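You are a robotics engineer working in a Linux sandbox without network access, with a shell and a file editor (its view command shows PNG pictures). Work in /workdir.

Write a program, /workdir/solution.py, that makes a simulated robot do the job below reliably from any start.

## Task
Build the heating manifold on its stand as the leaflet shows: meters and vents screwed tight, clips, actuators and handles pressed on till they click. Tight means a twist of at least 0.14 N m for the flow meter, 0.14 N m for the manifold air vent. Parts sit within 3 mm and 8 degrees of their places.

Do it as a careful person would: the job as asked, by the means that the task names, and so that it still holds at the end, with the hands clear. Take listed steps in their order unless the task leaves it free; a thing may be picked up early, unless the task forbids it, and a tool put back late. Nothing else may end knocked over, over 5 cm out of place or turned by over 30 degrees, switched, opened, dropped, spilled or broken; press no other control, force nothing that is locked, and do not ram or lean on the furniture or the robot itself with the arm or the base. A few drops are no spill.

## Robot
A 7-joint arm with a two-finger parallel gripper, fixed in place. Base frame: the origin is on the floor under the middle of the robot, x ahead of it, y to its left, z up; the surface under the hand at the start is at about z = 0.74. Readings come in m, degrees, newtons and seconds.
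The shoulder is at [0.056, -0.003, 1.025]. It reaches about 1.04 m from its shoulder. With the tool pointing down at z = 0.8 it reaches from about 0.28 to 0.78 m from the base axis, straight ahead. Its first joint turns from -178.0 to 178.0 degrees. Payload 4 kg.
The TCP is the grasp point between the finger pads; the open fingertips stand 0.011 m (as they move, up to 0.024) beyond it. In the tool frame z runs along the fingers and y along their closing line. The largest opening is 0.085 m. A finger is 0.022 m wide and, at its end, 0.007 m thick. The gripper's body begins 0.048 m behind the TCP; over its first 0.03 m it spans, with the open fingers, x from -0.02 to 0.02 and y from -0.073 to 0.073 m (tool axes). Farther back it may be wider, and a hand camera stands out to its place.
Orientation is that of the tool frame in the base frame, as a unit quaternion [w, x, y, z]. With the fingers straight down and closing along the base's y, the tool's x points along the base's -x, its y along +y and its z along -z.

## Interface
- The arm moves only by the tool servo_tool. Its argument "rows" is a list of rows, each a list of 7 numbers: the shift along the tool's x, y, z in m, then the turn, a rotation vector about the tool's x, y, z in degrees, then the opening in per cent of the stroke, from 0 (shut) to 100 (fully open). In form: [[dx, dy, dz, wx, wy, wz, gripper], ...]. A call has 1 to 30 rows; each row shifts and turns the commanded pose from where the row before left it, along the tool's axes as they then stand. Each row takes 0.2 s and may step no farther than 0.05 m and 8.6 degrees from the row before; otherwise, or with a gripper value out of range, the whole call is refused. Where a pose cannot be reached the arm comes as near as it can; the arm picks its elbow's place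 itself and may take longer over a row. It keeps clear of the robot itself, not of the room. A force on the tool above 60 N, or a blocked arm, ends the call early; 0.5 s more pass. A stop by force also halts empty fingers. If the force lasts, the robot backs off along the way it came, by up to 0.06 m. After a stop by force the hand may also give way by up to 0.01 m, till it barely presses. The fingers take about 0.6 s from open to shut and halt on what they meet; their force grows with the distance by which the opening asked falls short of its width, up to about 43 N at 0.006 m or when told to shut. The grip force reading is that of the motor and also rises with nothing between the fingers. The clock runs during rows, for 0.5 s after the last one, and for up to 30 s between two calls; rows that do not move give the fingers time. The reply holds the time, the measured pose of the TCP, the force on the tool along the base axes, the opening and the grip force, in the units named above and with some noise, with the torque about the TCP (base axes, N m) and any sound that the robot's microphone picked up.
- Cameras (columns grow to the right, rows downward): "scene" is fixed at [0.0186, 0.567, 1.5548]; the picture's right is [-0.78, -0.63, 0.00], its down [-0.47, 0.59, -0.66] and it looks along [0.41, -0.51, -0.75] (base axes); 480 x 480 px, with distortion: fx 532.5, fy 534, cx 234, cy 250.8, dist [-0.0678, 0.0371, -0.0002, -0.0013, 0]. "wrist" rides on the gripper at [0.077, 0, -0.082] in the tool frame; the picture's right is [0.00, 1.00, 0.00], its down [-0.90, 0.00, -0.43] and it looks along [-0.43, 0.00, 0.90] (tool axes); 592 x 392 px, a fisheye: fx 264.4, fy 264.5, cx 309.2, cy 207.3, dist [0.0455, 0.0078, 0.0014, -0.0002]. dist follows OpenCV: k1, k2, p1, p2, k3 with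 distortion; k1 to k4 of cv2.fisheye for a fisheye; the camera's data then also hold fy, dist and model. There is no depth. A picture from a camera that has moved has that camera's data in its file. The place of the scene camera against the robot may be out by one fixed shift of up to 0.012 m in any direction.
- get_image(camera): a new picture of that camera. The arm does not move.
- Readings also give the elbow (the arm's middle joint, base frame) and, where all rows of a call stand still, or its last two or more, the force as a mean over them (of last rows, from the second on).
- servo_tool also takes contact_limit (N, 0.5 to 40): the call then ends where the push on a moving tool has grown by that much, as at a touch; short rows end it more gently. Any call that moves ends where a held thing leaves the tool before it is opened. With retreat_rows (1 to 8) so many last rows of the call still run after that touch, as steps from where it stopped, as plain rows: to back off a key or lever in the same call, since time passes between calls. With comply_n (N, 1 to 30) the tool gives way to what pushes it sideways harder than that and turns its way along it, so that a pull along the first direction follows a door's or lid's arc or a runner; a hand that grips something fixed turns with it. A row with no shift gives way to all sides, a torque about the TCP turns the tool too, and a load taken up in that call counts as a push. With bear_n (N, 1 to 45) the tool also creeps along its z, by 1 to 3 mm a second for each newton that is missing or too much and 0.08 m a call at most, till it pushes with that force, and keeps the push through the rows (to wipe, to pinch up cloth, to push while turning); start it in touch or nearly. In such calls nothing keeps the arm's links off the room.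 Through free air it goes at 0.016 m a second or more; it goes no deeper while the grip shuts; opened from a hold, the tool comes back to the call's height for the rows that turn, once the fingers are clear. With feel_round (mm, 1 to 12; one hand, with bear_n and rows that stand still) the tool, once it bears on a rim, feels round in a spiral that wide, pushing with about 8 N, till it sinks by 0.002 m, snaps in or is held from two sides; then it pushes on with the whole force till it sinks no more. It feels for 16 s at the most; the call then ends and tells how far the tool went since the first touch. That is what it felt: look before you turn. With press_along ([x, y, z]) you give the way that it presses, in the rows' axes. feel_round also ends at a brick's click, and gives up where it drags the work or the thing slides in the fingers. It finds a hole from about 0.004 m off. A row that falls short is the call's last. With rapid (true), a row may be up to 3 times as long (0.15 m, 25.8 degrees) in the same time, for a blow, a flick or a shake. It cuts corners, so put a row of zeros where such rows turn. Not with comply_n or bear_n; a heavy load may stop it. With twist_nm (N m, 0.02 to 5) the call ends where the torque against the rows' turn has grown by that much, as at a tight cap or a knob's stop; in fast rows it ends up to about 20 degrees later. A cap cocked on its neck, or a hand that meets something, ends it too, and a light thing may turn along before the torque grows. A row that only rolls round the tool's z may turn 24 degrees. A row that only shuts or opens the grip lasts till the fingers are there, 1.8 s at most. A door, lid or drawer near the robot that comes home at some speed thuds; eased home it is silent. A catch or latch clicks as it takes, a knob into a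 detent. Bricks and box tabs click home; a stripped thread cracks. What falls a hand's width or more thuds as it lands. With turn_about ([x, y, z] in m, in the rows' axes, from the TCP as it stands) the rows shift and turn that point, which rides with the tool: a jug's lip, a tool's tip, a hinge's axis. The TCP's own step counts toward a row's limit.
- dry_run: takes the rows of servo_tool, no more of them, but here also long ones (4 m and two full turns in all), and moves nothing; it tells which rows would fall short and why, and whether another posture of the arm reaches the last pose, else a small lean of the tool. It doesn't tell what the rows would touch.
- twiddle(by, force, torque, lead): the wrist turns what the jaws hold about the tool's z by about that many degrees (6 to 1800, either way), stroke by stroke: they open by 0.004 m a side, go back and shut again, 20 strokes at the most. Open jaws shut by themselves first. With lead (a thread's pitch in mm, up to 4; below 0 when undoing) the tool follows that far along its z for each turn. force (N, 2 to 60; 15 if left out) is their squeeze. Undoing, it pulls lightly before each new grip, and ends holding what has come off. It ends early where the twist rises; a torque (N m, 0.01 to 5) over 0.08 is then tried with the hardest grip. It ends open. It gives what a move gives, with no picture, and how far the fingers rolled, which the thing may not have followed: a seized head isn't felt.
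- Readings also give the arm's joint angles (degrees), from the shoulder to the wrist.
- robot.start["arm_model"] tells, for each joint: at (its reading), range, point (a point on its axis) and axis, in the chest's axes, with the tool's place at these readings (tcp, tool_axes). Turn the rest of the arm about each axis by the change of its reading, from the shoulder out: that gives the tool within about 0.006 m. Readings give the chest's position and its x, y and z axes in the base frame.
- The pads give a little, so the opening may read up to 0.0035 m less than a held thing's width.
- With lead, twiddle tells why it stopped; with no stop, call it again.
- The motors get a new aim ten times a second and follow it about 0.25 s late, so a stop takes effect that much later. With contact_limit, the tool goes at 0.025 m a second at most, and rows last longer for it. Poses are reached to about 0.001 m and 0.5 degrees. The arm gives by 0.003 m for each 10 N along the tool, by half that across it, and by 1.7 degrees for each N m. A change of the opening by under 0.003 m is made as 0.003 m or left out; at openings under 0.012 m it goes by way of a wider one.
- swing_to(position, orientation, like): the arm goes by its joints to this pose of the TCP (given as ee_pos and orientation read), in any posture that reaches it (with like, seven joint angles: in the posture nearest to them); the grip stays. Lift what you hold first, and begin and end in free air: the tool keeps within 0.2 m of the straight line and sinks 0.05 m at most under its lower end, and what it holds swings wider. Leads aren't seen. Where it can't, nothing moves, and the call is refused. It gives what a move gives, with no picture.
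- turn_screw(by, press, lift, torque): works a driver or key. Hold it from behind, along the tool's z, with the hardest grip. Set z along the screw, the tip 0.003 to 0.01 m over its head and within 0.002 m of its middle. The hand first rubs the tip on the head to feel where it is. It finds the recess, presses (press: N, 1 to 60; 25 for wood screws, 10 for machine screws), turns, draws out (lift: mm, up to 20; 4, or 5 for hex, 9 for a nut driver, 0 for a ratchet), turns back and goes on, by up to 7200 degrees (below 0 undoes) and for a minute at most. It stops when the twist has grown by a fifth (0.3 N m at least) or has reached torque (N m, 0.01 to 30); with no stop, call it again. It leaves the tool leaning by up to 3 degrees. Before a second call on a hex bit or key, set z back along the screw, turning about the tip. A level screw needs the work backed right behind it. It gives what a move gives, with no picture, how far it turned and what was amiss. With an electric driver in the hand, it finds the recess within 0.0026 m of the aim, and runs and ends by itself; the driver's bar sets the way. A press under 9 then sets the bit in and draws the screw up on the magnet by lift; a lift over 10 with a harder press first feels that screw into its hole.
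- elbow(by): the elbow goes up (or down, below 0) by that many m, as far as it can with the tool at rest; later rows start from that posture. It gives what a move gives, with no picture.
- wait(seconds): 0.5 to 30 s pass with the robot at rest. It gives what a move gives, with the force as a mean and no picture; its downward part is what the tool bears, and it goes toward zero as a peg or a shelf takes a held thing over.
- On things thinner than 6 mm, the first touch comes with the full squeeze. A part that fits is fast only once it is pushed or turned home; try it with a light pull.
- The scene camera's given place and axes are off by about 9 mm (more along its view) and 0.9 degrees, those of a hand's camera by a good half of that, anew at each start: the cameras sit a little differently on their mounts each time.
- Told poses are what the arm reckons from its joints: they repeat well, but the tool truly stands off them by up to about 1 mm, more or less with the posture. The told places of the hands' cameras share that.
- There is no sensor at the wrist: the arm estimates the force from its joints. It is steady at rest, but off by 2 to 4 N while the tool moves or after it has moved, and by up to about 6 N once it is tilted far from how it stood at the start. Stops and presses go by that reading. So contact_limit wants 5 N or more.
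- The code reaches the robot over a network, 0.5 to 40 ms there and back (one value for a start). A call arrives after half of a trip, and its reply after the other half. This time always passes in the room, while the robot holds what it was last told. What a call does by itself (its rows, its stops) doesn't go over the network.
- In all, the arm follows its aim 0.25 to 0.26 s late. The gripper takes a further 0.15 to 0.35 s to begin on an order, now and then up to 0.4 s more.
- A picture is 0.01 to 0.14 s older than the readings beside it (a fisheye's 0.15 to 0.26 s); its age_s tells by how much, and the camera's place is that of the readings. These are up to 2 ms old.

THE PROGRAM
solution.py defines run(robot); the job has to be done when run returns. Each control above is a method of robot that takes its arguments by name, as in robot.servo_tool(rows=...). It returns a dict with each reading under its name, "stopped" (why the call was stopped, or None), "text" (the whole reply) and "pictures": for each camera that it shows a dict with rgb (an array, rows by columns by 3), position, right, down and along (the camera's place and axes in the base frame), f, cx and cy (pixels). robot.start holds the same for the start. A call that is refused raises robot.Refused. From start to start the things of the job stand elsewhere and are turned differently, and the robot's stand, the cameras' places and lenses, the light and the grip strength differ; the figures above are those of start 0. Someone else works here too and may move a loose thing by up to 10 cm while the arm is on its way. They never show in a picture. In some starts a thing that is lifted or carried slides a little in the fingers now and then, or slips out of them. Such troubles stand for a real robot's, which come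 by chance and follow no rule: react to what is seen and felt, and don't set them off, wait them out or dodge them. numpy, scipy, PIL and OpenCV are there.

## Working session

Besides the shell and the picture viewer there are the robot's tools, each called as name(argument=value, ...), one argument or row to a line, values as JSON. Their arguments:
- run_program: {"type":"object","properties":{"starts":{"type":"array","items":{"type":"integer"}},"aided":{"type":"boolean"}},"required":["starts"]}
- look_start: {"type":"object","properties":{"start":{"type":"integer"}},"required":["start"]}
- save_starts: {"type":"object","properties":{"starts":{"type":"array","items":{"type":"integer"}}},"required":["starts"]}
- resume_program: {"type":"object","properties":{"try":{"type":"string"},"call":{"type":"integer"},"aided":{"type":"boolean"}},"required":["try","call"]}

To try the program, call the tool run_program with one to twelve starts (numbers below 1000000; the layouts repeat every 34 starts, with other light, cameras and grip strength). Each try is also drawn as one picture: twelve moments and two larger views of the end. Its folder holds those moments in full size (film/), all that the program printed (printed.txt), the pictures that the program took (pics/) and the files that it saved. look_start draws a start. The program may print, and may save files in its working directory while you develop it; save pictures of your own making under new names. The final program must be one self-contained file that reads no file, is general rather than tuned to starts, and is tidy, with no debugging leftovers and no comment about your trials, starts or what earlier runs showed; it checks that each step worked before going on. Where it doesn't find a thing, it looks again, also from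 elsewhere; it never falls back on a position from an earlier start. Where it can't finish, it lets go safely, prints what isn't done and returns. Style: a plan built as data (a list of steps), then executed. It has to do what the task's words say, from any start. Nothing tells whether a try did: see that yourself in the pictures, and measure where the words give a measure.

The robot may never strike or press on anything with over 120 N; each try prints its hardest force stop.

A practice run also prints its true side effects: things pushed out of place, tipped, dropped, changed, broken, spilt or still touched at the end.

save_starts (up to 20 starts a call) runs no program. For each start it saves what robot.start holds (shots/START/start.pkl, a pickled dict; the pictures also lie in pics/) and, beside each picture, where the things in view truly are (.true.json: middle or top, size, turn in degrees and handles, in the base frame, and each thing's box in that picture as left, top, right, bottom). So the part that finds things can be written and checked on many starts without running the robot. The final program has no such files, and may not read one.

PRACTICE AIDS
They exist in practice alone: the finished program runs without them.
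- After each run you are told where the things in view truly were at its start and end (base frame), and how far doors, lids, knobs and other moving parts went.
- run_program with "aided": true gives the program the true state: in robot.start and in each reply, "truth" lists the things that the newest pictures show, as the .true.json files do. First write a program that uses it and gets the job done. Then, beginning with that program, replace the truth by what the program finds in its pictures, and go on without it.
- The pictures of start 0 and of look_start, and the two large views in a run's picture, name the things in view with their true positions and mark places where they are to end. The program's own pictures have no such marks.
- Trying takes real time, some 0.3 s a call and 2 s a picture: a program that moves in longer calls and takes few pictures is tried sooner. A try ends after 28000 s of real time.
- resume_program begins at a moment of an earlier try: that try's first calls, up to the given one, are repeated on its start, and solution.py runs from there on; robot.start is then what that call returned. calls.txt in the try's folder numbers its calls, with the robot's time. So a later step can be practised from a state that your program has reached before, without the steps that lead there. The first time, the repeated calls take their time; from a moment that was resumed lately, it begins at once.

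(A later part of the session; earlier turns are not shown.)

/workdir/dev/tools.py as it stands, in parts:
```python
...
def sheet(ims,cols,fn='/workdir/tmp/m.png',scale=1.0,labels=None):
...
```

```bash
cd /workdir && cat src/a_geom.py src/b_parts.py src/c_vision.py
```

```text
import itertools
from dataclasses import dataclass, field

import cv2
import numpy as np
from scipy.spatial.transform import Rotation

MM = 0.001
X, Y, Z = np.eye(3)


# ---------------------------------------------------------------- poses

def unit(v):
    v = np.asarray(v, float)
    return v / (np.linalg.norm(v, axis=-1, keepdims=True) + 1e-12)


def pose(position=(0, 0, 0), axes=np.eye(3)):
    T = np.eye(4)
    T[:3, :3], T[:3, 3] = axes, position
    return T


def shift(x=0.0, y=0.0, z=0.0):
    return pose((x, y, z))


def turn(axis, degrees):
    return pose(axes=Rotation.from_rotvec(unit(axis) * np.radians(degrees)).as_matrix())


def inverse(T):
    return pose(-T[:3, :3].T @ T[:3, 3], T[:3, :3].T)


def apply(T, points):
    return np.asarray(points) @ T[:3, :3].T + T[:3, 3]


def nudged(T, twist, about):
    """T shifted by twist[:3] and turned by twist[3:] (radians) about a point."""
    R = Rotation.from_rotvec(twist[3:]).as_matrix()
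    return pose(about + twist[:3] - R @ about, R) @ T


def angle(a, b):
    return float(np.degrees(np.arccos(np.clip(unit(a) @ unit(b), -1, 1))))


def heading(v):
    return float(np.degrees(np.arctan2(v[1], v[0])))


def wrap(degrees):
    return (degrees + 180) % 360 - 180


def ramp(x, low, high):
    return np.clip((x - low) / (high - low), 0, 1)


# ---------------------------------------------------------------- shapes

# Materials: two chroma values, (R-B)/sum and (R-G)/sum, and the lightness against the bench (nan: any).
MATERIALS = {
    "bench": (0, 0, 0), "steel": (0, 0, np.nan), "white": (0, 0, 1), "grey": (0, 0, np.nan), "black": (0, 0, -1),
    "red": (0.46, 0.44, np.nan), "blue": (-0.39, -0.11, np.nan), "wood": (0.25, 0.12, 0.3), "brass": (0.33, 0.11, 0.3),
    "hole": (0.3, 0.11, -1), "vague": (np.nan, np.nan, np.nan),
}
MATERIAL_INDEX = {name: i for i, name in enumerate(MATERIALS)}
MATERIAL_LOOKS = np.array(list(MATERIALS.values()))


class Solid:
    """A convex prism or frustum, given in mm: an outline swept from low to high along an axis."""

    def __init__(self, material, outline, low, high, axis="z", taper=1.0):
        outline = np.array(outline, float)
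        n, middle = len(outline), outline.mean(0)
        ends = [np.c_[outline, np.full(n, low)], np.c_[middle + (outline - middle) * taper, np.full(n, high)]]
        self.material = MATERIAL_INDEX[material]
        self.corners = v = np.vstack(ends)[:, {"x": [2, 0, 1], "y": [0, 2, 1], "z": [0, 1, 2]}[axis]] * MM
        i = np.arange(n)
        j = (i + 1) % n
        along = np.eye(3)["xyz".index(axis)]
        normals = unit(np.vstack([np.cross(v[j] - v[i], v[i + n] - v[i]), along, along]))
        anchors = v[np.r_[i, 0, n]]
        self.normals = normals * np.sign(((anchors - v.mean(0)) * normals).sum(1))[:, None]
        self.offsets = (self.normals * anchors).sum(1)
        self.edges = v[np.r_[np.c_[i, j], np.c_[i + n, j + n], np.c_[j, j + n]]]
        self.sides = self.normals[np.r_[np.c_[i, i * 0 + n], np.c_[i, i * 0 + n + 1], np.c_[i, j]]]
        self.centre = v.mean(0)
        self.radius = np.linalg.norm(v - self.centre, axis=1).max()


def box(material, x, y, z):
    """Each extent is (low, high), or one number for a half width about zero."""
    (x0, x1), (y0, y1), (z0, z1) = [(-e, e) if np.isscalar(e) else sorted(e) for e in (x, y, z)]
    return Solid(material, [(x0, y0), (x1, y0), (x1, y1), (x0, y1)], z0, z1)


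def rod(material, diameter, low, high, at=(0, 0), axis="z", sides=24, spin=0, taper=1.0):
    """A cylinder, or with six sides a hexagon whose diameter is across the flats."""
    flat = np.cos(np.pi / sides)
    radius = diameter / 2 / (flat if sides == 6 else (1 + flat) / 2)
    a = np.arange(sides) * 2 * np.pi / sides + np.radians(spin)
    return Solid(material, np.c_[np.cos(a), np.sin(a)] * radius + at, low, high, axis, taper)


class Shape:
    """A union of convex solids."""

    def __init__(self, solids):
        self.solids = solids
        self.corners = np.vstack([s.corners for s in solids])
        self.edges = np.vstack([s.edges for s in solids])
        self.sides = np.vstack([s.sides for s in solids])
        self.sharp = (self.sides[:, 0] * self.sides[:, 1]).sum(1) < 0.9
        self.centre = (self.corners.min(0) + self.corners.max(0)) / 2
        self.radius = np.linalg.norm(self.corners - self.centre, axis=1).max()

    def cast(self, origin, rays):
        """Distance along each unit ray to the first solid (inf: none), its material and its normal there."""
        depth, material, normal = np.full(len(rays), np.inf), np.zeros(len(rays), int), np.zeros_like(rays)
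        for s in self.solids:
            to = s.centre - origin
            k = np.nonzero(to @ to - np.maximum(rays @ to, 0) ** 2 < s.radius ** 2)[0]
            if len(k):
                slope = rays[k] @ s.normals.T + 1e-12
                t = (s.offsets - s.normals @ origin) / slope
                entries = np.where(slope < 0, t, 0)
                enter = entries.max(1)
                first = (enter < np.where(slope > 0, t, np.inf).min(1)) & (enter < depth[k])
                k = k[first]
                depth[k], material[k], normal[k] = enter[first], s.material, s.normals[entries[first].argmax(1)]
        return depth, material, normal


# ---------------------------------------------------------------- the things of the job (mm, z up when fitted)

SADDLE_X, BAR_Y, BAR_Z = 88, {"red": 45, "blue": -45}, {"red": 120.5, "blue": 65.5}
PORTS_X, VENT_X, STEM_X, PORT_Z = (-50, 0, 50), 128, -132, 28


def stand_shape():
    solids = [box("wood", 124.4, 84.4, (0, 10))]
    for x in (-SADDLE_X, SADDLE_X):
        solids.append(box("steel", (x - 14.7, x + 14.7), 79.5, (10, 12)))
        for colour, y in BAR_Y.items():
            seat = BAR_Z[colour] - 15
            solids.append(box("steel", (x - 7.7, x + 7.7), (y - 26, y + 26), (10, seat)))
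            solids.append(box(colour, (x - 7.9, x + 7.9), (y - 26.2, y + 26.2), (seat - 18.8, seat - 8.5)))
            solids += [box("vague", (x - 8, x + 8), (y + k * 15.5, y + k * 22), (seat, seat + 24)) for k in (1, -1)]
    return Shape(solids)


def bar_shape(colour):
    solids = [box("steel", (-100, 101), 15, 15), box(colour, 70, 15.2, (-6.3, 3.7)), box("brass", (101, 145), 14.2, 14.2),
              rod("brass", 31, -149, -112, axis="x"), rod("brass", 17.8, 0, 23, (STEM_X, 0)),
              box("brass", (STEM_X - 4, STEM_X + 4), 2.7, (23, 33))]
    solids += [rod("brass", 32, x, x + 11, axis="x", sides=6, spin=30) for x in (-159, -111)]
    solids += [box(colour, (x - 1.2, x + 1.2), 19.6, (-18, 18.9)) for x in (-98, -78, 78, 98)]
    solids += [rod("vague", 20, -40, -15, (x, 0), sides=12) for x in PORTS_X]
    for x in PORTS_X + (VENT_X,):
        if colour == "red" or x == VENT_X:
            solids += [rod("brass", 24.3, 0, PORT_Z, (x, 0)), rod("hole", 12.5, 20, PORT_Z + 0.05, (x, 0))]
        else:
            solids += [rod("brass", 31.5, 0, 19.7, (x, 0)), rod("black", 23.4, 0, PORT_Z, (x, 0))]
    return Shape(solids)


def cradle_shape():
    return Shape([box("wood", 100, 21, (0, 6))] + [box("wood", (k * 78, k * 100), 24, (0, 36)) for k in (1, -1)])


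def holder_shape(holes):
    return Shape([box("wood", holes[-1] + 26.3, 14.4, (0, 15))] + [rod("hole", 14.2, 1, 15.05, (x, 0)) for x in holes])


def clip_shape():
    bridge = [(-25.5, 26), (25.5, 26), (25.5, 33), (22.5, 36), (-22.5, 36), (-25.5, 33)]
    legs = [[(k * 25.5, 0), (k * 25.5, 26), (k * 21.5, 26), (k * 21.5, 5), (k * 24.5, 0)] for k in (1, -1)]
    return Shape([Solid("black", side, -8, 8, "x") for side in [bridge] + legs])


def handle_shape(colour):
    wings = [[(k * 9, 3), (k * 14, 3), (k * 25, 12), (k * 25, 21), (k * 13, 21), (k * 9, 16)] for k in (1, -1)]
    return Shape([box(colour, 9, 7.6, (0, 16))] + [Solid(colour, wing, -3, 3, "y") for wing in wings])


def meter_shape():
    return Shape([rod("brass", 11.2, 0, 12), rod("brass", 23.8, 12, 24, sides=6), rod("white", 14.4, 24, 62),
                  rod("white", 14.4, 62, 64, taper=0.7), rod("red", 14.6, 40, 45)])


def ring_shape():
    return Shape([rod("red", 24.7, 0, 13.7), rod("vague", 17, -0.05, 13.75)])


def vent_shape():
    return Shape([rod("brass", 11.3, 0, 12), rod("brass", 22, 12, 18), rod("brass", 24.5, 18, 20, taper=1.16),
                  rod("brass", 28.4, 20, 49), rod("brass", 28.4, 49, 51.5, taper=0.82), rod("black", 9, 51.5, 58)])


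def actuator_shape():
    return Shape([rod("grey", 40, 0, 11.5, sides=32), rod("white", 40.1, 11.5, 47, sides=32),
                  rod("white", 40.1, 47, 50, sides=32, taper=0.85), rod("blue", 15, 49, 50.1), rod("hole", 25, -0.05, 1)])


# ---------------------------------------------------------------- pictures

def chroma(rgb):
    total = rgb.sum(-1) + 30.0
    return np.stack([(rgb[..., 0] - rgb[..., 2]) / total, (rgb[..., 0] - rgb[..., 1]) / total], -1)


class View:
    """A picture with its camera; tool and width tell how the hand stood if it is the hand's camera."""

    def __init__(self, picture, tool=None, width=None, mount=np.eye(4)):
        self.rgb = picture["rgb"].astype(np.float32)
        self.focal = np.array([picture["f"], picture.get("fy", picture["f"])])
        self.middle = np.array([picture["cx"], picture["cy"]])
        self.lens, self.fisheye = np.array(picture["dist"]), picture["model"] == "fisheye"
        axes = Rotation.from_matrix(np.array([picture["right"], picture["down"], picture["along"]]).T)
        self.told = pose(picture["position"], axes.as_matrix())
        self.tool, self.width = tool, width
        self.set_mount(mount)

    def set_mount(self, mount):
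        """mount: the camera's true pose in the frame of its told pose."""
        self.T = self.told @ mount
        self.eye = self.T[:3, 3]

    def spread(self, r2):
        k = self.lens
        return 1 + r2 * (k[0] + r2 * (k[1] + r2 * (k[2] + r2 * k[3] if self.fisheye else k[4])))

    def project(self, points):
        c = (points - self.eye) @ self.T[:3, :3]
        r = np.hypot(c[..., 0], c[..., 1]) + 1e-12
        t = np.arctan2(r, c[..., 2]) if self.fisheye else r / np.maximum(c[..., 2], 1e-3)
        return c[..., :2] * (t * self.spread(t * t) / r)[..., None] * self.focal + self.middle

    def rays(self, pixels):
        xy = (pixels - self.middle) / self.focal
        t = r = np.linalg.norm(xy, axis=-1, keepdims=True) + 1e-12
        for _ in range(8):
            t = r / self.spread(t * t)
        t = t if self.fisheye else np.arctan(t)
        return np.concatenate([xy / r * np.sin(t), np.cos(t)], -1) @ self.T[:3, :3].T

    def shows(self, pixels, margin=2):
        inside = ((pixels > margin) & (pixels < np.array(self.rgb.shape[1::-1]) - 1 - margin)).all(-1)
        if self.fisheye:
            inside &= np.linalg.norm((pixels - self.middle) / self.focal, axis=-1) < 1.1
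        return inside


def sample(image, pixels):
    flat = np.ascontiguousarray(pixels, np.float32).reshape(-1, 2)
    count = len(flat)
    flat = np.resize(flat, (count // 1024 + 1, 1024, 2))
    values = cv2.remap(image, flat, None, cv2.INTER_LINEAR, borderMode=cv2.BORDER_REPLICATE)
    return values.reshape((-1,) + image.shape[2:])[:count].reshape(pixels.shape[:-1] + image.shape[2:])


def first_hits(view, rays, bodies):
    """Depth, material, surface normal and index of the first of the bodies (shape, pose) that each ray meets."""
    depth, material, which = np.full(len(rays), np.inf), np.zeros(len(rays), int), np.full(len(rays), -1)
    facet = np.zeros_like(rays)
    for i, (shape, T) in enumerate(bodies):
        to = apply(T, shape.centre) - view.eye
        k = np.nonzero(to @ to - np.maximum(rays @ to, 0) ** 2 < shape.radius ** 2)[0]
        if len(k):
            d, m, n = shape.cast(apply(inverse(T), view.eye), rays[k] @ T[:3, :3])
            nearer = d < depth[k]
            k = k[nearer]
            depth[k], material[k], facet[k], which[k] = d[nearer], m[nearer], n[nearer] @ T[:3, :3].T, i
    return depth, material, facet, which


# ---------------------------------------------------------------- fitting shapes to the edges in pictures

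STEP = 0.5


def outline(shape, T, view, others=(), spacing=2.5):
    """Visible points on the shape's edges: places, pixels, normals, and how the look changes across them."""
    eye = apply(inverse(T), view.eye)
    facing = np.einsum("esk,ek->es", shape.sides, eye - shape.edges.mean(1)) > 0
    rim = np.nonzero(facing[:, 0] != facing[:, 1])[0]
    chosen = np.r_[rim, np.nonzero(facing.all(1) & shape.sharp)[0]]
    ends = apply(T, shape.edges[chosen])
    length = np.linalg.norm(np.diff(view.project(ends), axis=1)[:, 0], axis=1).clip(1e-6, 600)
    total = np.cumsum(length)
    marks = np.arange(spacing / 2, total[-1], spacing)
    k = np.searchsorted(total, marks)
    along = ends[k, 1] - ends[k, 0]
    points = ends[k, 1] - along * ((total[k] - marks) / length[k])[:, None]
    pixels = view.project(points)
    normals = unit(view.project(points + unit(along) * 1e-4) - pixels)[:, ::-1] * [1, -1]
    keep = view.shows(pixels, 4)
    points, pixels, normals, edge = points[keep], pixels[keep], normals[keep], chosen[k][keep]
    rays = view.rays(np.vstack([pixels + 0.4 * normals, pixels - 0.4 * normals]))
    depth, material, facet, which = (np.stack(np.split(a, 2)) for a in first_hits(view, rays, [(shape, T), *others]))
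    distance = np.linalg.norm(points - view.eye, axis=1)
    change = MATERIAL_LOOKS[material[0]] - MATERIAL_LOOKS[material[1]]
    coloured = np.hypot(change[:, 0], change[:, 1]) > 0.15
    keep = (depth > distance * 0.975).all(0) & ((depth < distance * 1.04) & (which == 0)).any(0)
    rise = (facet[0] * facet[1]).sum(1) < 0.9
    keep &= ~np.isnan(change[:, 0]) & (coloured | (np.abs(change[:, 2]) > 0.5) | rise)
    change[coloured, 2], change[~coloured, :2] = 0, 0
    return points[keep], pixels[keep], normals[keep], unit(np.nan_to_num(change[keep])), edge[keep]


def edge_profiles(view, pixels, normals, change, reach):
    """How well the expected edge shows at each half pixel along the normals; only the peaks are kept."""
    half = int(reach / STEP)
    steps = np.arange(-half - 6, half + 7) * STEP
    line = pixels[:, None] + steps[:, None] * normals[:, None]
    across = normals[:, None, ::-1] * [1, -1]
    rgb = sum(sample(view.rgb, line + k * across) for k in (-1, 0, 1)) / 3

    def at(k):
        return rgb[:, 6 + k:len(steps) - 6 + k]

    slope = (at(1) + at(2) - at(-1) - at(-2)) / 2
    grey = slope.mean(-1)
    strength = np.sqrt(grey ** 2 + 3 * ((slope - grey[..., None]) ** 2).mean(-1))
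    ahead, behind = (at(2) + at(3) + at(4)) / 3, (at(-2) + at(-3) + at(-4)) / 3
    tint = np.einsum("nkc,nc->nk", chroma(ahead) - chroma(behind), change[:, :2])
    light = np.log((ahead.sum(-1) + 30) / (behind.sum(-1) + 30)) * change[:, 2:]
    uncoloured = ~change[:, :2].any(1, keepdims=True)
    strength = strength * np.maximum(ramp(tint, 0.02, 0.14) + ramp(light, 0.02, 0.2), 0.5 * uncoloured)
    left, mid, right = strength[:, :-2], strength[:, 1:-1], strength[:, 2:]
    peak = (mid > left) & (mid >= right)
    offset = steps[7:-7] + STEP * np.where(peak, (right - left) / (2 * (2 * mid - left - right) + 1e-6), 0)
    score = peak * mid ** 2 / (mid ** 2 + 12.0 ** 2) * np.sqrt(mid / (mid.max(1, keepdims=True) + 1e-6))
    best = np.argsort(-score, axis=1)[:, :4]
    return np.take_along_axis(offset, best, 1), np.take_along_axis(score, best, 1)


def observe(shape, T, view, others, reach):
    """Edge points, the pixels that each moves across its edge per metre, and where edges show near it."""
    points, pixels, normals, change, edge = outline(shape, T, view, others)
    gain = np.stack([((view.project(points + e * 1e-4) - pixels) * normals).sum(1) / 1e-4 for e in np.eye(3)], 1)
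    return (points, gain, *edge_profiles(view, pixels, normals, change, reach), edge)


def agree(J, offsets, scores, stiffness, start, blur):
    """The parameters that bring most points onto edges, by annealed least squares; stiffness pulls them to start."""
    x = np.zeros(J.shape[1])
    for sigma in np.geomspace(blur, 0.6, 7):
        for _ in range(2):
            miss = offsets - (J @ x)[:, None]
            w = scores * np.exp(-0.5 * (miss / sigma) ** 2)
            w /= (w.sum(1, keepdims=True) + 0.2) * max(sigma, 1.0) ** 2
            H = J.T @ (J * w.sum(1)[:, None]) + np.diag(stiffness)
            x = x + np.linalg.solve(H, J.T @ (w * miss).sum(1) + stiffness * (start - x))
    support = (scores * np.exp(-0.5 * ((offsets - (J @ x)[:, None]) / 0.9) ** 2)).max(1)
    return x, support


def fit(shape, T, views, sigma, others=lambda view: (), reaches=(6, 3), axes=np.eye(3)):
    """Refine a pose on the edges in the views. sigma: how unsure it is along (mm) and about (degrees) the axes.

    Returns the pose and the share of the outline that lies on edges."""
    stiffness = 1 / np.r_[np.array(sigma[:3]) * MM, np.radians(sigma[3:])].clip(1e-7) ** 2
    gone, support = np.zeros(6), np.zeros(1)
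    for reach in reaches:
        centre = apply(T, shape.centre)
        points, gain, offsets, scores, _ = (np.concatenate(a) for a in zip(
            *[observe(shape, T, view, others(view), reach) for view in views]))
        if len(points) < 20:
            return T, 0.0
        J = np.c_[gain @ axes, np.cross(points - centre, gain) @ axes]
        x, support = agree(J, offsets, scores, stiffness, -gone, reach / 2)
        T, gone = nudged(T, np.r_[axes @ x[:3], axes @ x[3:]], centre), gone + x
    return T, float(support.mean())
```

```bash
cd /workdir && cat dev/arm0.py dev/e5.py
```

```text
import pickle
SH=np.array([0.06,0,1.0248]); LA,LB,LC=0.4208,0.3144,0.3095
LIM=np.array([[-175,175],[-126,126],[-175,175],[2,145],[-175,175],[-117,117],[-175,175.]])
def Rz(a): c,s=np.cos(a),np.sin(a); return np.array([[c,-s,0],[s,c,0],[0,0,1.]])
def Ry(a): c,s=np.cos(a),np.sin(a); return np.array([[c,0,s],[0,1,0],[-s,0,c]])
def postures(T,swivels=range(-60,61,15)):
    P,Q=T[:3,3],T[:3,:3]
    W=np.asarray(P)-LC*Q[:,2]; v=W-SH; d=np.linalg.norm(v)
    if d>LA+LB-0.003: return []
    u=v/d; up=unit(np.array([0,0,1.])-u*u[2]); side=np.cross(u,up)
    al=np.arccos((LA*LA+d*d-LB*LB)/(2*LA*d)); q4=np.pi-np.arccos((LA*LA+LB*LB-d*d)/(2*LA*LB)); out=[]
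    for sw in swivels:
        e=u*np.cos(al)+np.sin(al)*(up*np.cos(np.radians(sw))+side*np.sin(np.radians(sw)))
        for sg in (1,-1):
            q1=np.arctan2(sg*e[1],sg*e[0]); q2=sg*np.arccos(e[2]); A=Rz(q1)@Ry(q2)
            f=A.T@(v-e*LA); q3=-np.arctan2(f[1],f[0]); B=A@Rz(-q3)@Ry(q4)
            M=B.T@Q@np.diag([-1,-1,1.])
            for s6 in (1,-1):
                q=np.degrees([q1,q2,q3,q4,-np.arctan2(s6*M[1,2],s6*M[0,2]),s6*np.arccos(np.clip(M[2,2],-1,1)),-np.arctan2(s6*M[2,1],-s6*M[2,0])])
                out.append((q,sw,min((q-LIM[:,0]).min(),(LIM[:,1]-q).min())))
    return out
def best_posture(T,q0):
    c=[(abs(sw)*0.5+abs(q[2])*0.3+abs(q[4])*0.1+3*max(0,20-m)+0.05*np.abs(q-q0).sum(),q) for q,sw,m in postures(T) if m>2]
    return min(c,key=lambda x:x[0])[1]
def down(p,yaw): return pose(p)@turn(Z,yaw)@turn(Y,180)
def tipz(w): return float(np.interp(w,[0,.021,.042,.06,.085],[.024,.0235,.0215,.018,.011]))
STD=('time_s','ee_pos','orientation','contact_force','moment','gripper_width','gripper_force','joint angles','elbow','chest position','chest axes','mean force',"joints allow a turn about the tool's z of")
class Arm:
    def __init__(s,robot,mount=np.eye(4)):
        s.robot=robot; s.take(robot.start); s.grip=0 if robot.start['gripper_force']>15 else min(100,s.width/0.085*100); s.D=[]; s.mount=mount; s.log=open('log.txt','w'); s.n=0; s.C=s.T
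    def take(s,r):
        s.last=r; q=r['orientation']
        s.T=pose(r['ee_pos'],Rotation.from_quat([*q[1:],q[0]]).as_matrix()); s.width=r['gripper_width']; s.F=np.array(r['contact_force'])
        return r
    def call(s,name,tag='',**kw):
        r=getattr(s.robot,name)(**kw); s.n+=1
        if name=='get_image': return r
        s.take(r)
        ex=[l for l in r['text'].split('\n') if l.split(':')[0] not in STD]
        print(s.n,name[:5],tag,r['time_s'],np.round(s.T[:3,3]*1000,1),'F',r['contact_force'],'M',r['moment'],'w',r['gripper_width'],r['gripper_force'],*[e.replace('the force on the tool changed by as much as was asked','TOUCH').split('; the commanded pose now')[0] for e in ex],file=s.log,flush=True)
        return r
    def rows(s,T,step=0.045,deg=8.0):
        A=s.C; w=Rotation.from_matrix(A[:3,:3].T@T[:3,:3]).as_rotvec(); d=T[:3,3]-A[:3,3]
        n=max(1,int(np.ceil(np.linalg.norm(d)/step)),int(np.ceil(np.degrees(np.linalg.norm(w))/deg)))
        dR=Rotation.from_rotvec(w/n).as_matrix(); R=A[:3,:3]; out=[]
        for i in range(n): out.append([float(x) for x in (*(R.T@d/n),*np.degrees(w/n),s.grip)]); R=R@dR
        return out
    def go(s,T,tag='',step=0.045,deg=8.0,hold=0,**kw):
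        while True:
            rows=s.rows(T,step,deg)+[[0]*6+[s.grip]]*hold
            r=s.call('servo_tool',tag,rows=rows[:30],**kw)
            s.C=T if len(rows)<=30 and not r['stopped'] and 'bear_n' not in kw and 'comply_n' not in kw else s.T
            if len(rows)<=30 or r['stopped']: return r
    def fine(s,T,tag='',tol=0.35,step=0.02):
        s.go(T,tag,step=step,hold=1)
        for i in range(6):
            e=T[:3,3]-s.T[:3,3]
            if np.linalg.norm(e[:2])<tol*MM and abs(e[2])<MM: break
            s.go(pose(e*0.7)@s.C,'fine %s'%np.round(e*1000,1),hold=1)
    def lift(s,dz,tag='lift',step=0.01):
        s.go(shift(z=dz)@s.C,tag,step=step,hold=1); s.C=s.T
    def jaws(s,w,tag='jaws'):
        s.grip=float(min(100,w/0.085*100)); return s.call('servo_tool',tag,rows=[[0]*6+[s.grip]]*2)
    def still(s,n=2,tag='still',**kw): return s.call('servo_tool',tag,rows=[[0]*6+[s.grip]]*n,**kw)
    def swing(s,T,q=None,tag=''):
        if q is None: q=best_posture(T,np.array(s.last['joint angles']))
        x,y,z,w=Rotation.from_matrix(T[:3,:3]).as_quat()
        s.C=T; return s.call('swing_to',tag,position=T[:3,3].tolist(),orientation=[w,x,y,z],like=q.tolist())
    def over(s,T,h=1.0,tag=''):
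        if s.T[2,3]<h-0.01: s.go(shift(z=h-s.T[2,3])@s.T,'up')
        s.swing(shift(z=h-T[2,3])@T); return s.go(T,tag)
    def look(s,tag='',cam='wrist'):
        s.call('wait',seconds=0.5)
        r=s.call('get_image',tag,camera=cam); p=r['pictures'][cam]
        s.D.append(dict(tag=tag,pic=p,p=s.T[:3,3],R=s.T[:3,:3],w=s.width,truth=r.get('truth'),n=s.n)); pickle.dump(s.D,open('D.pkl','wb'))
        return View(p,s.T,s.width,s.mount)
MOUNT3=pose(np.array([3.03,0.1,6.01])*MM,Rotation.from_rotvec([-0.06,-0.08,0.25],degrees=True).as_matrix())
STAND3=pose((0.52356,-0.04814,0.74))@turn(Z,-89.96)
def at(x=0,y=0,z=0): return shift(x*MM,y*MM,z*MM)
FLIP=turn(Y,180)
def finger_body(v):
    w=v.width/MM/2; t=tipz(v.width)/MM; s=[]
    for k in (1,-1):
        s+=[box('vague',11.7,(k*(w-0.7),k*(w+14)),(t-45,t+0.7)),box('vague',19,(k*(w-6),k*(w+33)),(-80,t-42))]
    return [(Shape(s),v.tool)]
def inhand(a,shape,G,tag='inhand',v=None):
    v=v or a.look(tag); T,q=fit(shape,a.T@G,[v],(5,1,5,2,15,2),finger_body,(10,5,3),a.T[:3,:3]); G2=inverse(a.T)@T
    d=G2@inverse(G); print('   inhand q %.2f'%q,'dcentre',np.round((apply(G2,shape.centre)-apply(G,shape.centre))*1000,1),'drot',np.round(Rotation.from_matrix(d[:3,:3]).as_rotvec(degrees=True),1),file=a.log)
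    a.D[-1]['bodies']=[(tag,T)]; pickle.dump(a.D,open('D.pkl','wb'))
    return G2
def refit(a,shape,T,v,sig=(3,3,0,0,0,1),others=[]):
    T2,q=fit(shape,T,[v],sig,lambda v:finger_body(v)+others,(6,3,3))
    print('   refit q %.2f'%q,np.round((apply(T2,shape.centre)-apply(T,shape.centre))*1000,1),np.round(Rotation.from_matrix(T2[:3,:3]@T[:3,:3].T).as_rotvec(degrees=True),1),file=a.log)
    return T2
def lying(sh,c,yaw,tilt=90,ax=Y): return pose(c)@turn(Z,yaw)@turn(ax,tilt)@pose(-sh.centre)
def run(robot):
    a=Arm(robot,MOUNT3)
    for col,o in (('blue',(0.3341,-0.2432,0.7867)),('red',(0.3336,0.1363,0.7867))):
        B=pose(o)@turn(Z,-89.95); G=at(-10 if col=='red' else -22,0,13)@turn(Z,90)@turn(Z,90)@FLIP
        a.jaws(0.055); a.over(shift(z=.06)@B@G); a.fine(B@G,'grasp',step=0.01); a.jaws(0); a.still(3)
        a.lift(.02,step=0.005); a.lift(.1,step=0.02); a.still(3); a.look('held')
        S=STAND3@at(0,BAR_Y[col],BAR_Z[col])
        a.go(shift(z=.22)@B@G); a.go(shift(z=.1)@S@G,step=0.025); a.fine(shift(z=.045)@S@G,'above');a.look('above'); a.look('s','scene')
        a.go(shift(z=-.004)@S@G,'lower to %s'%np.round((S@G)[:3,3]*1000,1),step=0.003,contact_limit=12); a.still(3)
        a.jaws(0.045); a.lift(.1,step=0.02); a.look('placed')
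    for x in (-100,0,100):
        a.over(STAND3@at(x,-10,215)@turn(Z,-90)@FLIP); a.look('done')
```

```bash
cd /workdir && ls runs/011_start3 runs/011_start3/pics runs/007_start7/pics runs/004_start0/pics tmp; cat dev/tools.py; cat dev/dims.py
```

```text
runs/004_start0/pics:
000_scene.json
000_scene.png
000_wrist.json
000_wrist.png
002_wrist.json
002_wrist.png
004_wrist.json
004_wrist.png
007_wrist.json
007_wrist.png
009_wrist.json
009_wrist.png
011_wrist.json
011_wrist.png
013_wrist.json
013_wrist.png
016_wrist.json
016_wrist.png
018_wrist.json
018_wrist.png
020_wrist.json
020_wrist.png
022_wrist.json
022_wrist.png
024_wrist.json
024_wrist.png

runs/007_start7/pics:
000_scene.json
000_scene.png
000_wrist.json
000_wrist.png
005_scene.json
005_scene.png
009_scene.json
009_scene.png
013_scene.json
013_scene.png
017_scene.json
017_scene.png
022_scene.json
022_scene.png
027_scene.json
027_scene.png

runs/011_start3:
D.pkl
calls.txt
film
film.png
log.txt
pics
printed.txt
solution.py

runs/011_start3/pics:
000_scene.json
000_scene.png
000_wrist.json
000_wrist.png
014_wrist.json
014_wrist.png
022_wrist.json
022_wrist.png
024_scene.json
024_scene.png
031_wrist.json
031_wrist.png
053_wrist.json
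053_wrist.png
060_wrist.json
060_wrist.png
062_scene.json
062_scene.png
069_wrist.json
069_wrist.png
075_wrist.json
075_wrist.png
081_wrist.json
081_wrist.png
087_wrist.json
087_wrist.png

tmp:
a.png
b.png
d1.pkl
kin.py
m.png
s0.png
s1.png
s2.png
s3.png
stats.py
w0.png
w1.png
w2.png
w3.png
x3.npy
import sys; sys.path.insert(0,'/workdir')
from dev.base import *
np.set_printoptions(precision=4,suppress=True,linewidth=170)
def sheet(ims,cols,fn='/workdir/tmp/m.png',scale=1.0,labels=None):
    ims=[np.ascontiguousarray(i) for i in ims]
    if scale!=1: ims=[cv2.resize(i,None,fx=scale,fy=scale,interpolation=cv2.INTER_CUBIC if scale>1 else cv2.INTER_AREA) for i in ims]
    ims=[np.dstack([i]*3) if i.ndim==2 else i.copy() for i in ims]
    h=max(i.shape[0] for i in ims); w=max(i.shape[1] for i in ims)
    rows=(len(ims)+cols-1)//cols; out=np.zeros((rows*h,cols*w,3),np.uint8)
    for k,i in enumerate(ims):
        if labels is not None: cv2.putText(i,str(labels[k]),(3,14),0,0.5,(255,255,0),1,cv2.LINE_AA)
        out[k//cols*h:k//cols*h+i.shape[0],k%cols*w:k%cols*w+i.shape[1]]=i
    cv2.imwrite(fn,out[...,::-1])
def mkcam(d,x):
    c=Cam(d['pic']); c.pos=c.pos+d['R']@x[:3]; c.R=d['R']@Rot.from_rotvec(x[3:6]).as_matrix()@d['R'].T@c.R; return c
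def plane(c,o,ex,ey,xr,yr,res=0.25,grid=10,gamma=0.8):
    """rectify onto plane o+u*ex+v*ey (mm ranges), v up"""
    u,v=np.meshgrid(np.arange(xr[0],xr[1],res),np.arange(yr[1],yr[0],-res))
    P=np.array(o)+u[...,None]*np.array(ex)/1000+v[...,None]*np.array(ey)/1000
    uv=c.project(P).astype(np.float32); im=cv2.remap(c.rgb,uv[...,0],uv[...,1],cv2.INTER_CUBIC)
    im=(255*(im/255.)**gamma).astype(np.uint8); ov=im.copy()
    if grid:
        xs=[x for x in range(int(xr[0]),int(xr[1])) if x%grid==0]; ys=[y for y in range(int(yr[0]),int(yr[1])) if y%grid==0]
        for x in xs: cv2.line(ov,(round((x-xr[0])/res),0),(round((x-xr[0])/res),im.shape[0]),(0,255,0),1)
        for y in ys: cv2.line(ov,(0,round((yr[1]-y)/res)),(im.shape[1],round((yr[1]-y)/res)),(0,255,0),1)
        im=cv2.addWeighted(im,0.7,ov,0.3,0)
        for x in xs: cv2.putText(im,str(x),(round((x-xr[0])/res)-8,im.shape[0]-4),0,0.35,(255,255,0),1,cv2.LINE_AA)
        for y in ys: cv2.putText(im,str(y),(1,round((yr[1]-y)/res)+4),0,0.35,(255,255,0),1,cv2.LINE_AA)
    return im
import sys,pickle; sys.path.insert(0,'/workdir')
exec(open('/workdir/src/a_geom.py').read()); exec(open('/workdir/src/c_vision.py').read())
from dev.tools import sheet
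np.set_printoptions(precision=2,suppress=True,linewidth=170)
def mkview(d,mount=np.eye(4)): return View(d['pic'],pose(d['p'],d['R']),d['w'],mount)
def fingers(v):
    w=v.width/MM/2
    s=[]
    for k in (1,-1):
        s+=[box('vague',13,(k*(w-2),k*(w+15)),(-35,26 if w<30 else 14)),box('vague',20,(k*(w-8),k*80),(-80,-22))]
    return (Shape(s),v.tool)
def fitall(objs,views,P,free,mount,fit_mount=True,reaches=(8,5,3,3,3),verbose=True):
    """objs: dicts(make(P)->Shape,T,dof sigma(6),views idx)"""
    P=dict(P)
    for reach in reaches:
        rows=[];O=[];S=[];tag=[]
        shapes=[o['make'](P) for o in objs]
        n=6+6*len(objs)+len(free)
        for k,o in enumerate(objs):
            sh=shapes[k]; T=o['T']; c=apply(T,sh.centre); o['c']=c
            ds=[]
            for f in free:
                s2=o['make']({**P,f:P[f]+0.1}); d=(s2.edges-sh.edges)/0.1
                ds.append(d if np.abs(d).max()>0 else None)
            for i in o['views']:
                v=views[i]; v.set_mount(mount)
                oth=[(shapes[j],objs[j]['T']) for j in range(len(objs)) if j!=k and not objs[j].get('hand')]
                if o.get('hand'): Tk=v.tool@T; oth=[]
                else: Tk=T; oth.append(fingers(v))
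                p,g,off,sc,e=observe(sh,Tk,v,oth,reach)
                J=np.zeros((len(p),n))
                J[:,:3]=-g@v.T[:3,:3]; J[:,3:6]=-np.cross(p-v.eye,g)@v.T[:3,:3]
                if not o.get('hand'): J[:,6+6*k:9+6*k]=g; J[:,9+6*k:12+6*k]=np.cross(p-c,g)
                pl=apply(inverse(Tk),p); E=sh.edges[e]; t=(np.linalg.norm(pl-E[:,0],axis=1)/np.linalg.norm(E[:,1]-E[:,0],axis=1))[:,None]
                for j,d in enumerate(ds):
                    if d is not None: J[:,6+6*len(objs)+j]=(((d[e,0]*(1-t)+d[e,1]*t)@Tk[:3,:3].T)*g).sum(1)
                rows.append(J);O.append(off);S.append(sc);tag+=[(k,i)]*len(p)
        sig=np.r_[[0.01]*3+[0.02]*3 if fit_mount else [1e-7]*6,np.concatenate([o['dof'] for o in objs]),[1.0]*len(free)]
        x,sup=agree(np.vstack(rows),np.vstack(O),np.vstack(S),1/sig**2,np.zeros(n),reach/2)
        mount=mount@nudged(np.eye(4),x[:6],np.zeros(3))
        for k,o in enumerate(objs): o['T']=nudged(o['T'],x[6+6*k:12+6*k],o['c'])
        for j,f in enumerate(free): P[f]+=x[6+6*len(objs)+j]
    tag=np.array(tag)
    if verbose:
        print('mount',mount[:3,3]*1000,np.degrees(Rotation.from_matrix(mount[:3,:3]).as_rotvec()))
        for k,o in enumerate(objs): print(o.get('name'),'sup %.2f'%sup[tag[:,0]==k].mean(),(tag[:,0]==k).sum(),'origin',o['T'][:3,3]*1000,'centre',apply(o['T'],shapes[k].centre)*1000,'ypr',Rotation.from_matrix(o['T'][:3,:3]).as_euler('ZYX',degrees=True))
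        print({f:round(float(P[f]),2) for f in free})
    for v in views: v.set_mount(mount)
    return P,mount
def overlay(v,bodies,focus=None,zoom=3,size=None,others=()):
    im=cv2.resize(v.rgb.astype(np.uint8),None,fx=zoom,fy=zoom,interpolation=cv2.INTER_CUBIC); allp=[]
    for k,(sh,T) in enumerate(bodies):
        p,uv,nn,ch,e=outline(sh,T,v,[b for j,b in enumerate(bodies) if j!=k]+list(others))
        if len(p)==0: continue
        off,sc=edge_profiles(v,uv,nn,ch,3); sup=(sc*np.exp(-0.5*(off/0.9)**2)).max(1)
        for q,s in zip((uv+0.5)*zoom-0.5,sup): cv2.circle(im,tuple(np.round(q).astype(int)),1,(0,255,0) if s>0.3 else (255,0,255),-1)
        if focus is None or k==focus: allp.append((uv+.5)*zoom)
    if not allp: return im[:10,:10]
    a=np.vstack(allp); lo=np.maximum(a.min(0)-15,0).astype(int); hi=(a.max(0)+15).astype(int)
    im=im[lo[1]:hi[1],lo[0]:hi[0]]
    if size: f=size/max(im.shape[:2]); im=cv2.resize(im,None,fx=f,fy=f,interpolation=cv2.INTER_AREA if f<1 else cv2.INTER_LINEAR)
    return im
```

View /workdir/start0/pics/000_scene.png

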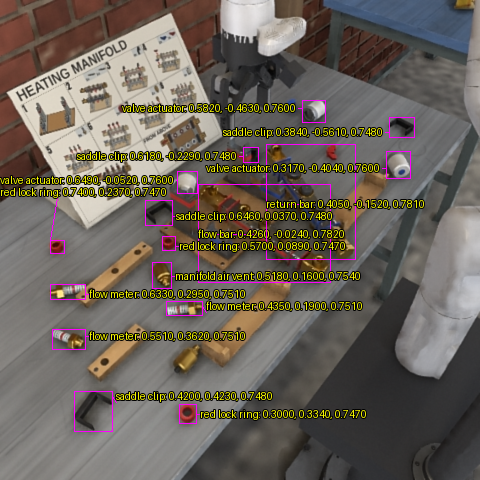

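```bash
cd /workdir && python3 -c "
import cv2,numpy as np
from dev.tools import sheet
ims=[cv2.imread('runs/011_start3/pics/%s.png'%n)[...,::-1] for n in ('075_wrist','081_wrist','087_wrist','060_wrist')]
sheet(ims,2,scale=1.3)
"; ls runs/004_start0/pics/*.png | head -20
```

```text
runs/004_start0/pics/000_scene.png
runs/004_start0/pics/000_wrist.png
runs/004_start0/pics/002_wrist.png
runs/004_start0/pics/004_wrist.png
runs/004_start0/pics/007_wrist.png
runs/004_start0/pics/009_wrist.png
runs/004_start0/pics/011_wrist.png
runs/004_start0/pics/013_wrist.png
runs/004_start0/pics/016_wrist.png
runs/004_start0/pics/018_wrist.png
runs/004_start0/pics/020_wrist.png
runs/004_start0/pics/022_wrist.png
runs/004_start0/pics/024_wrist.png
```

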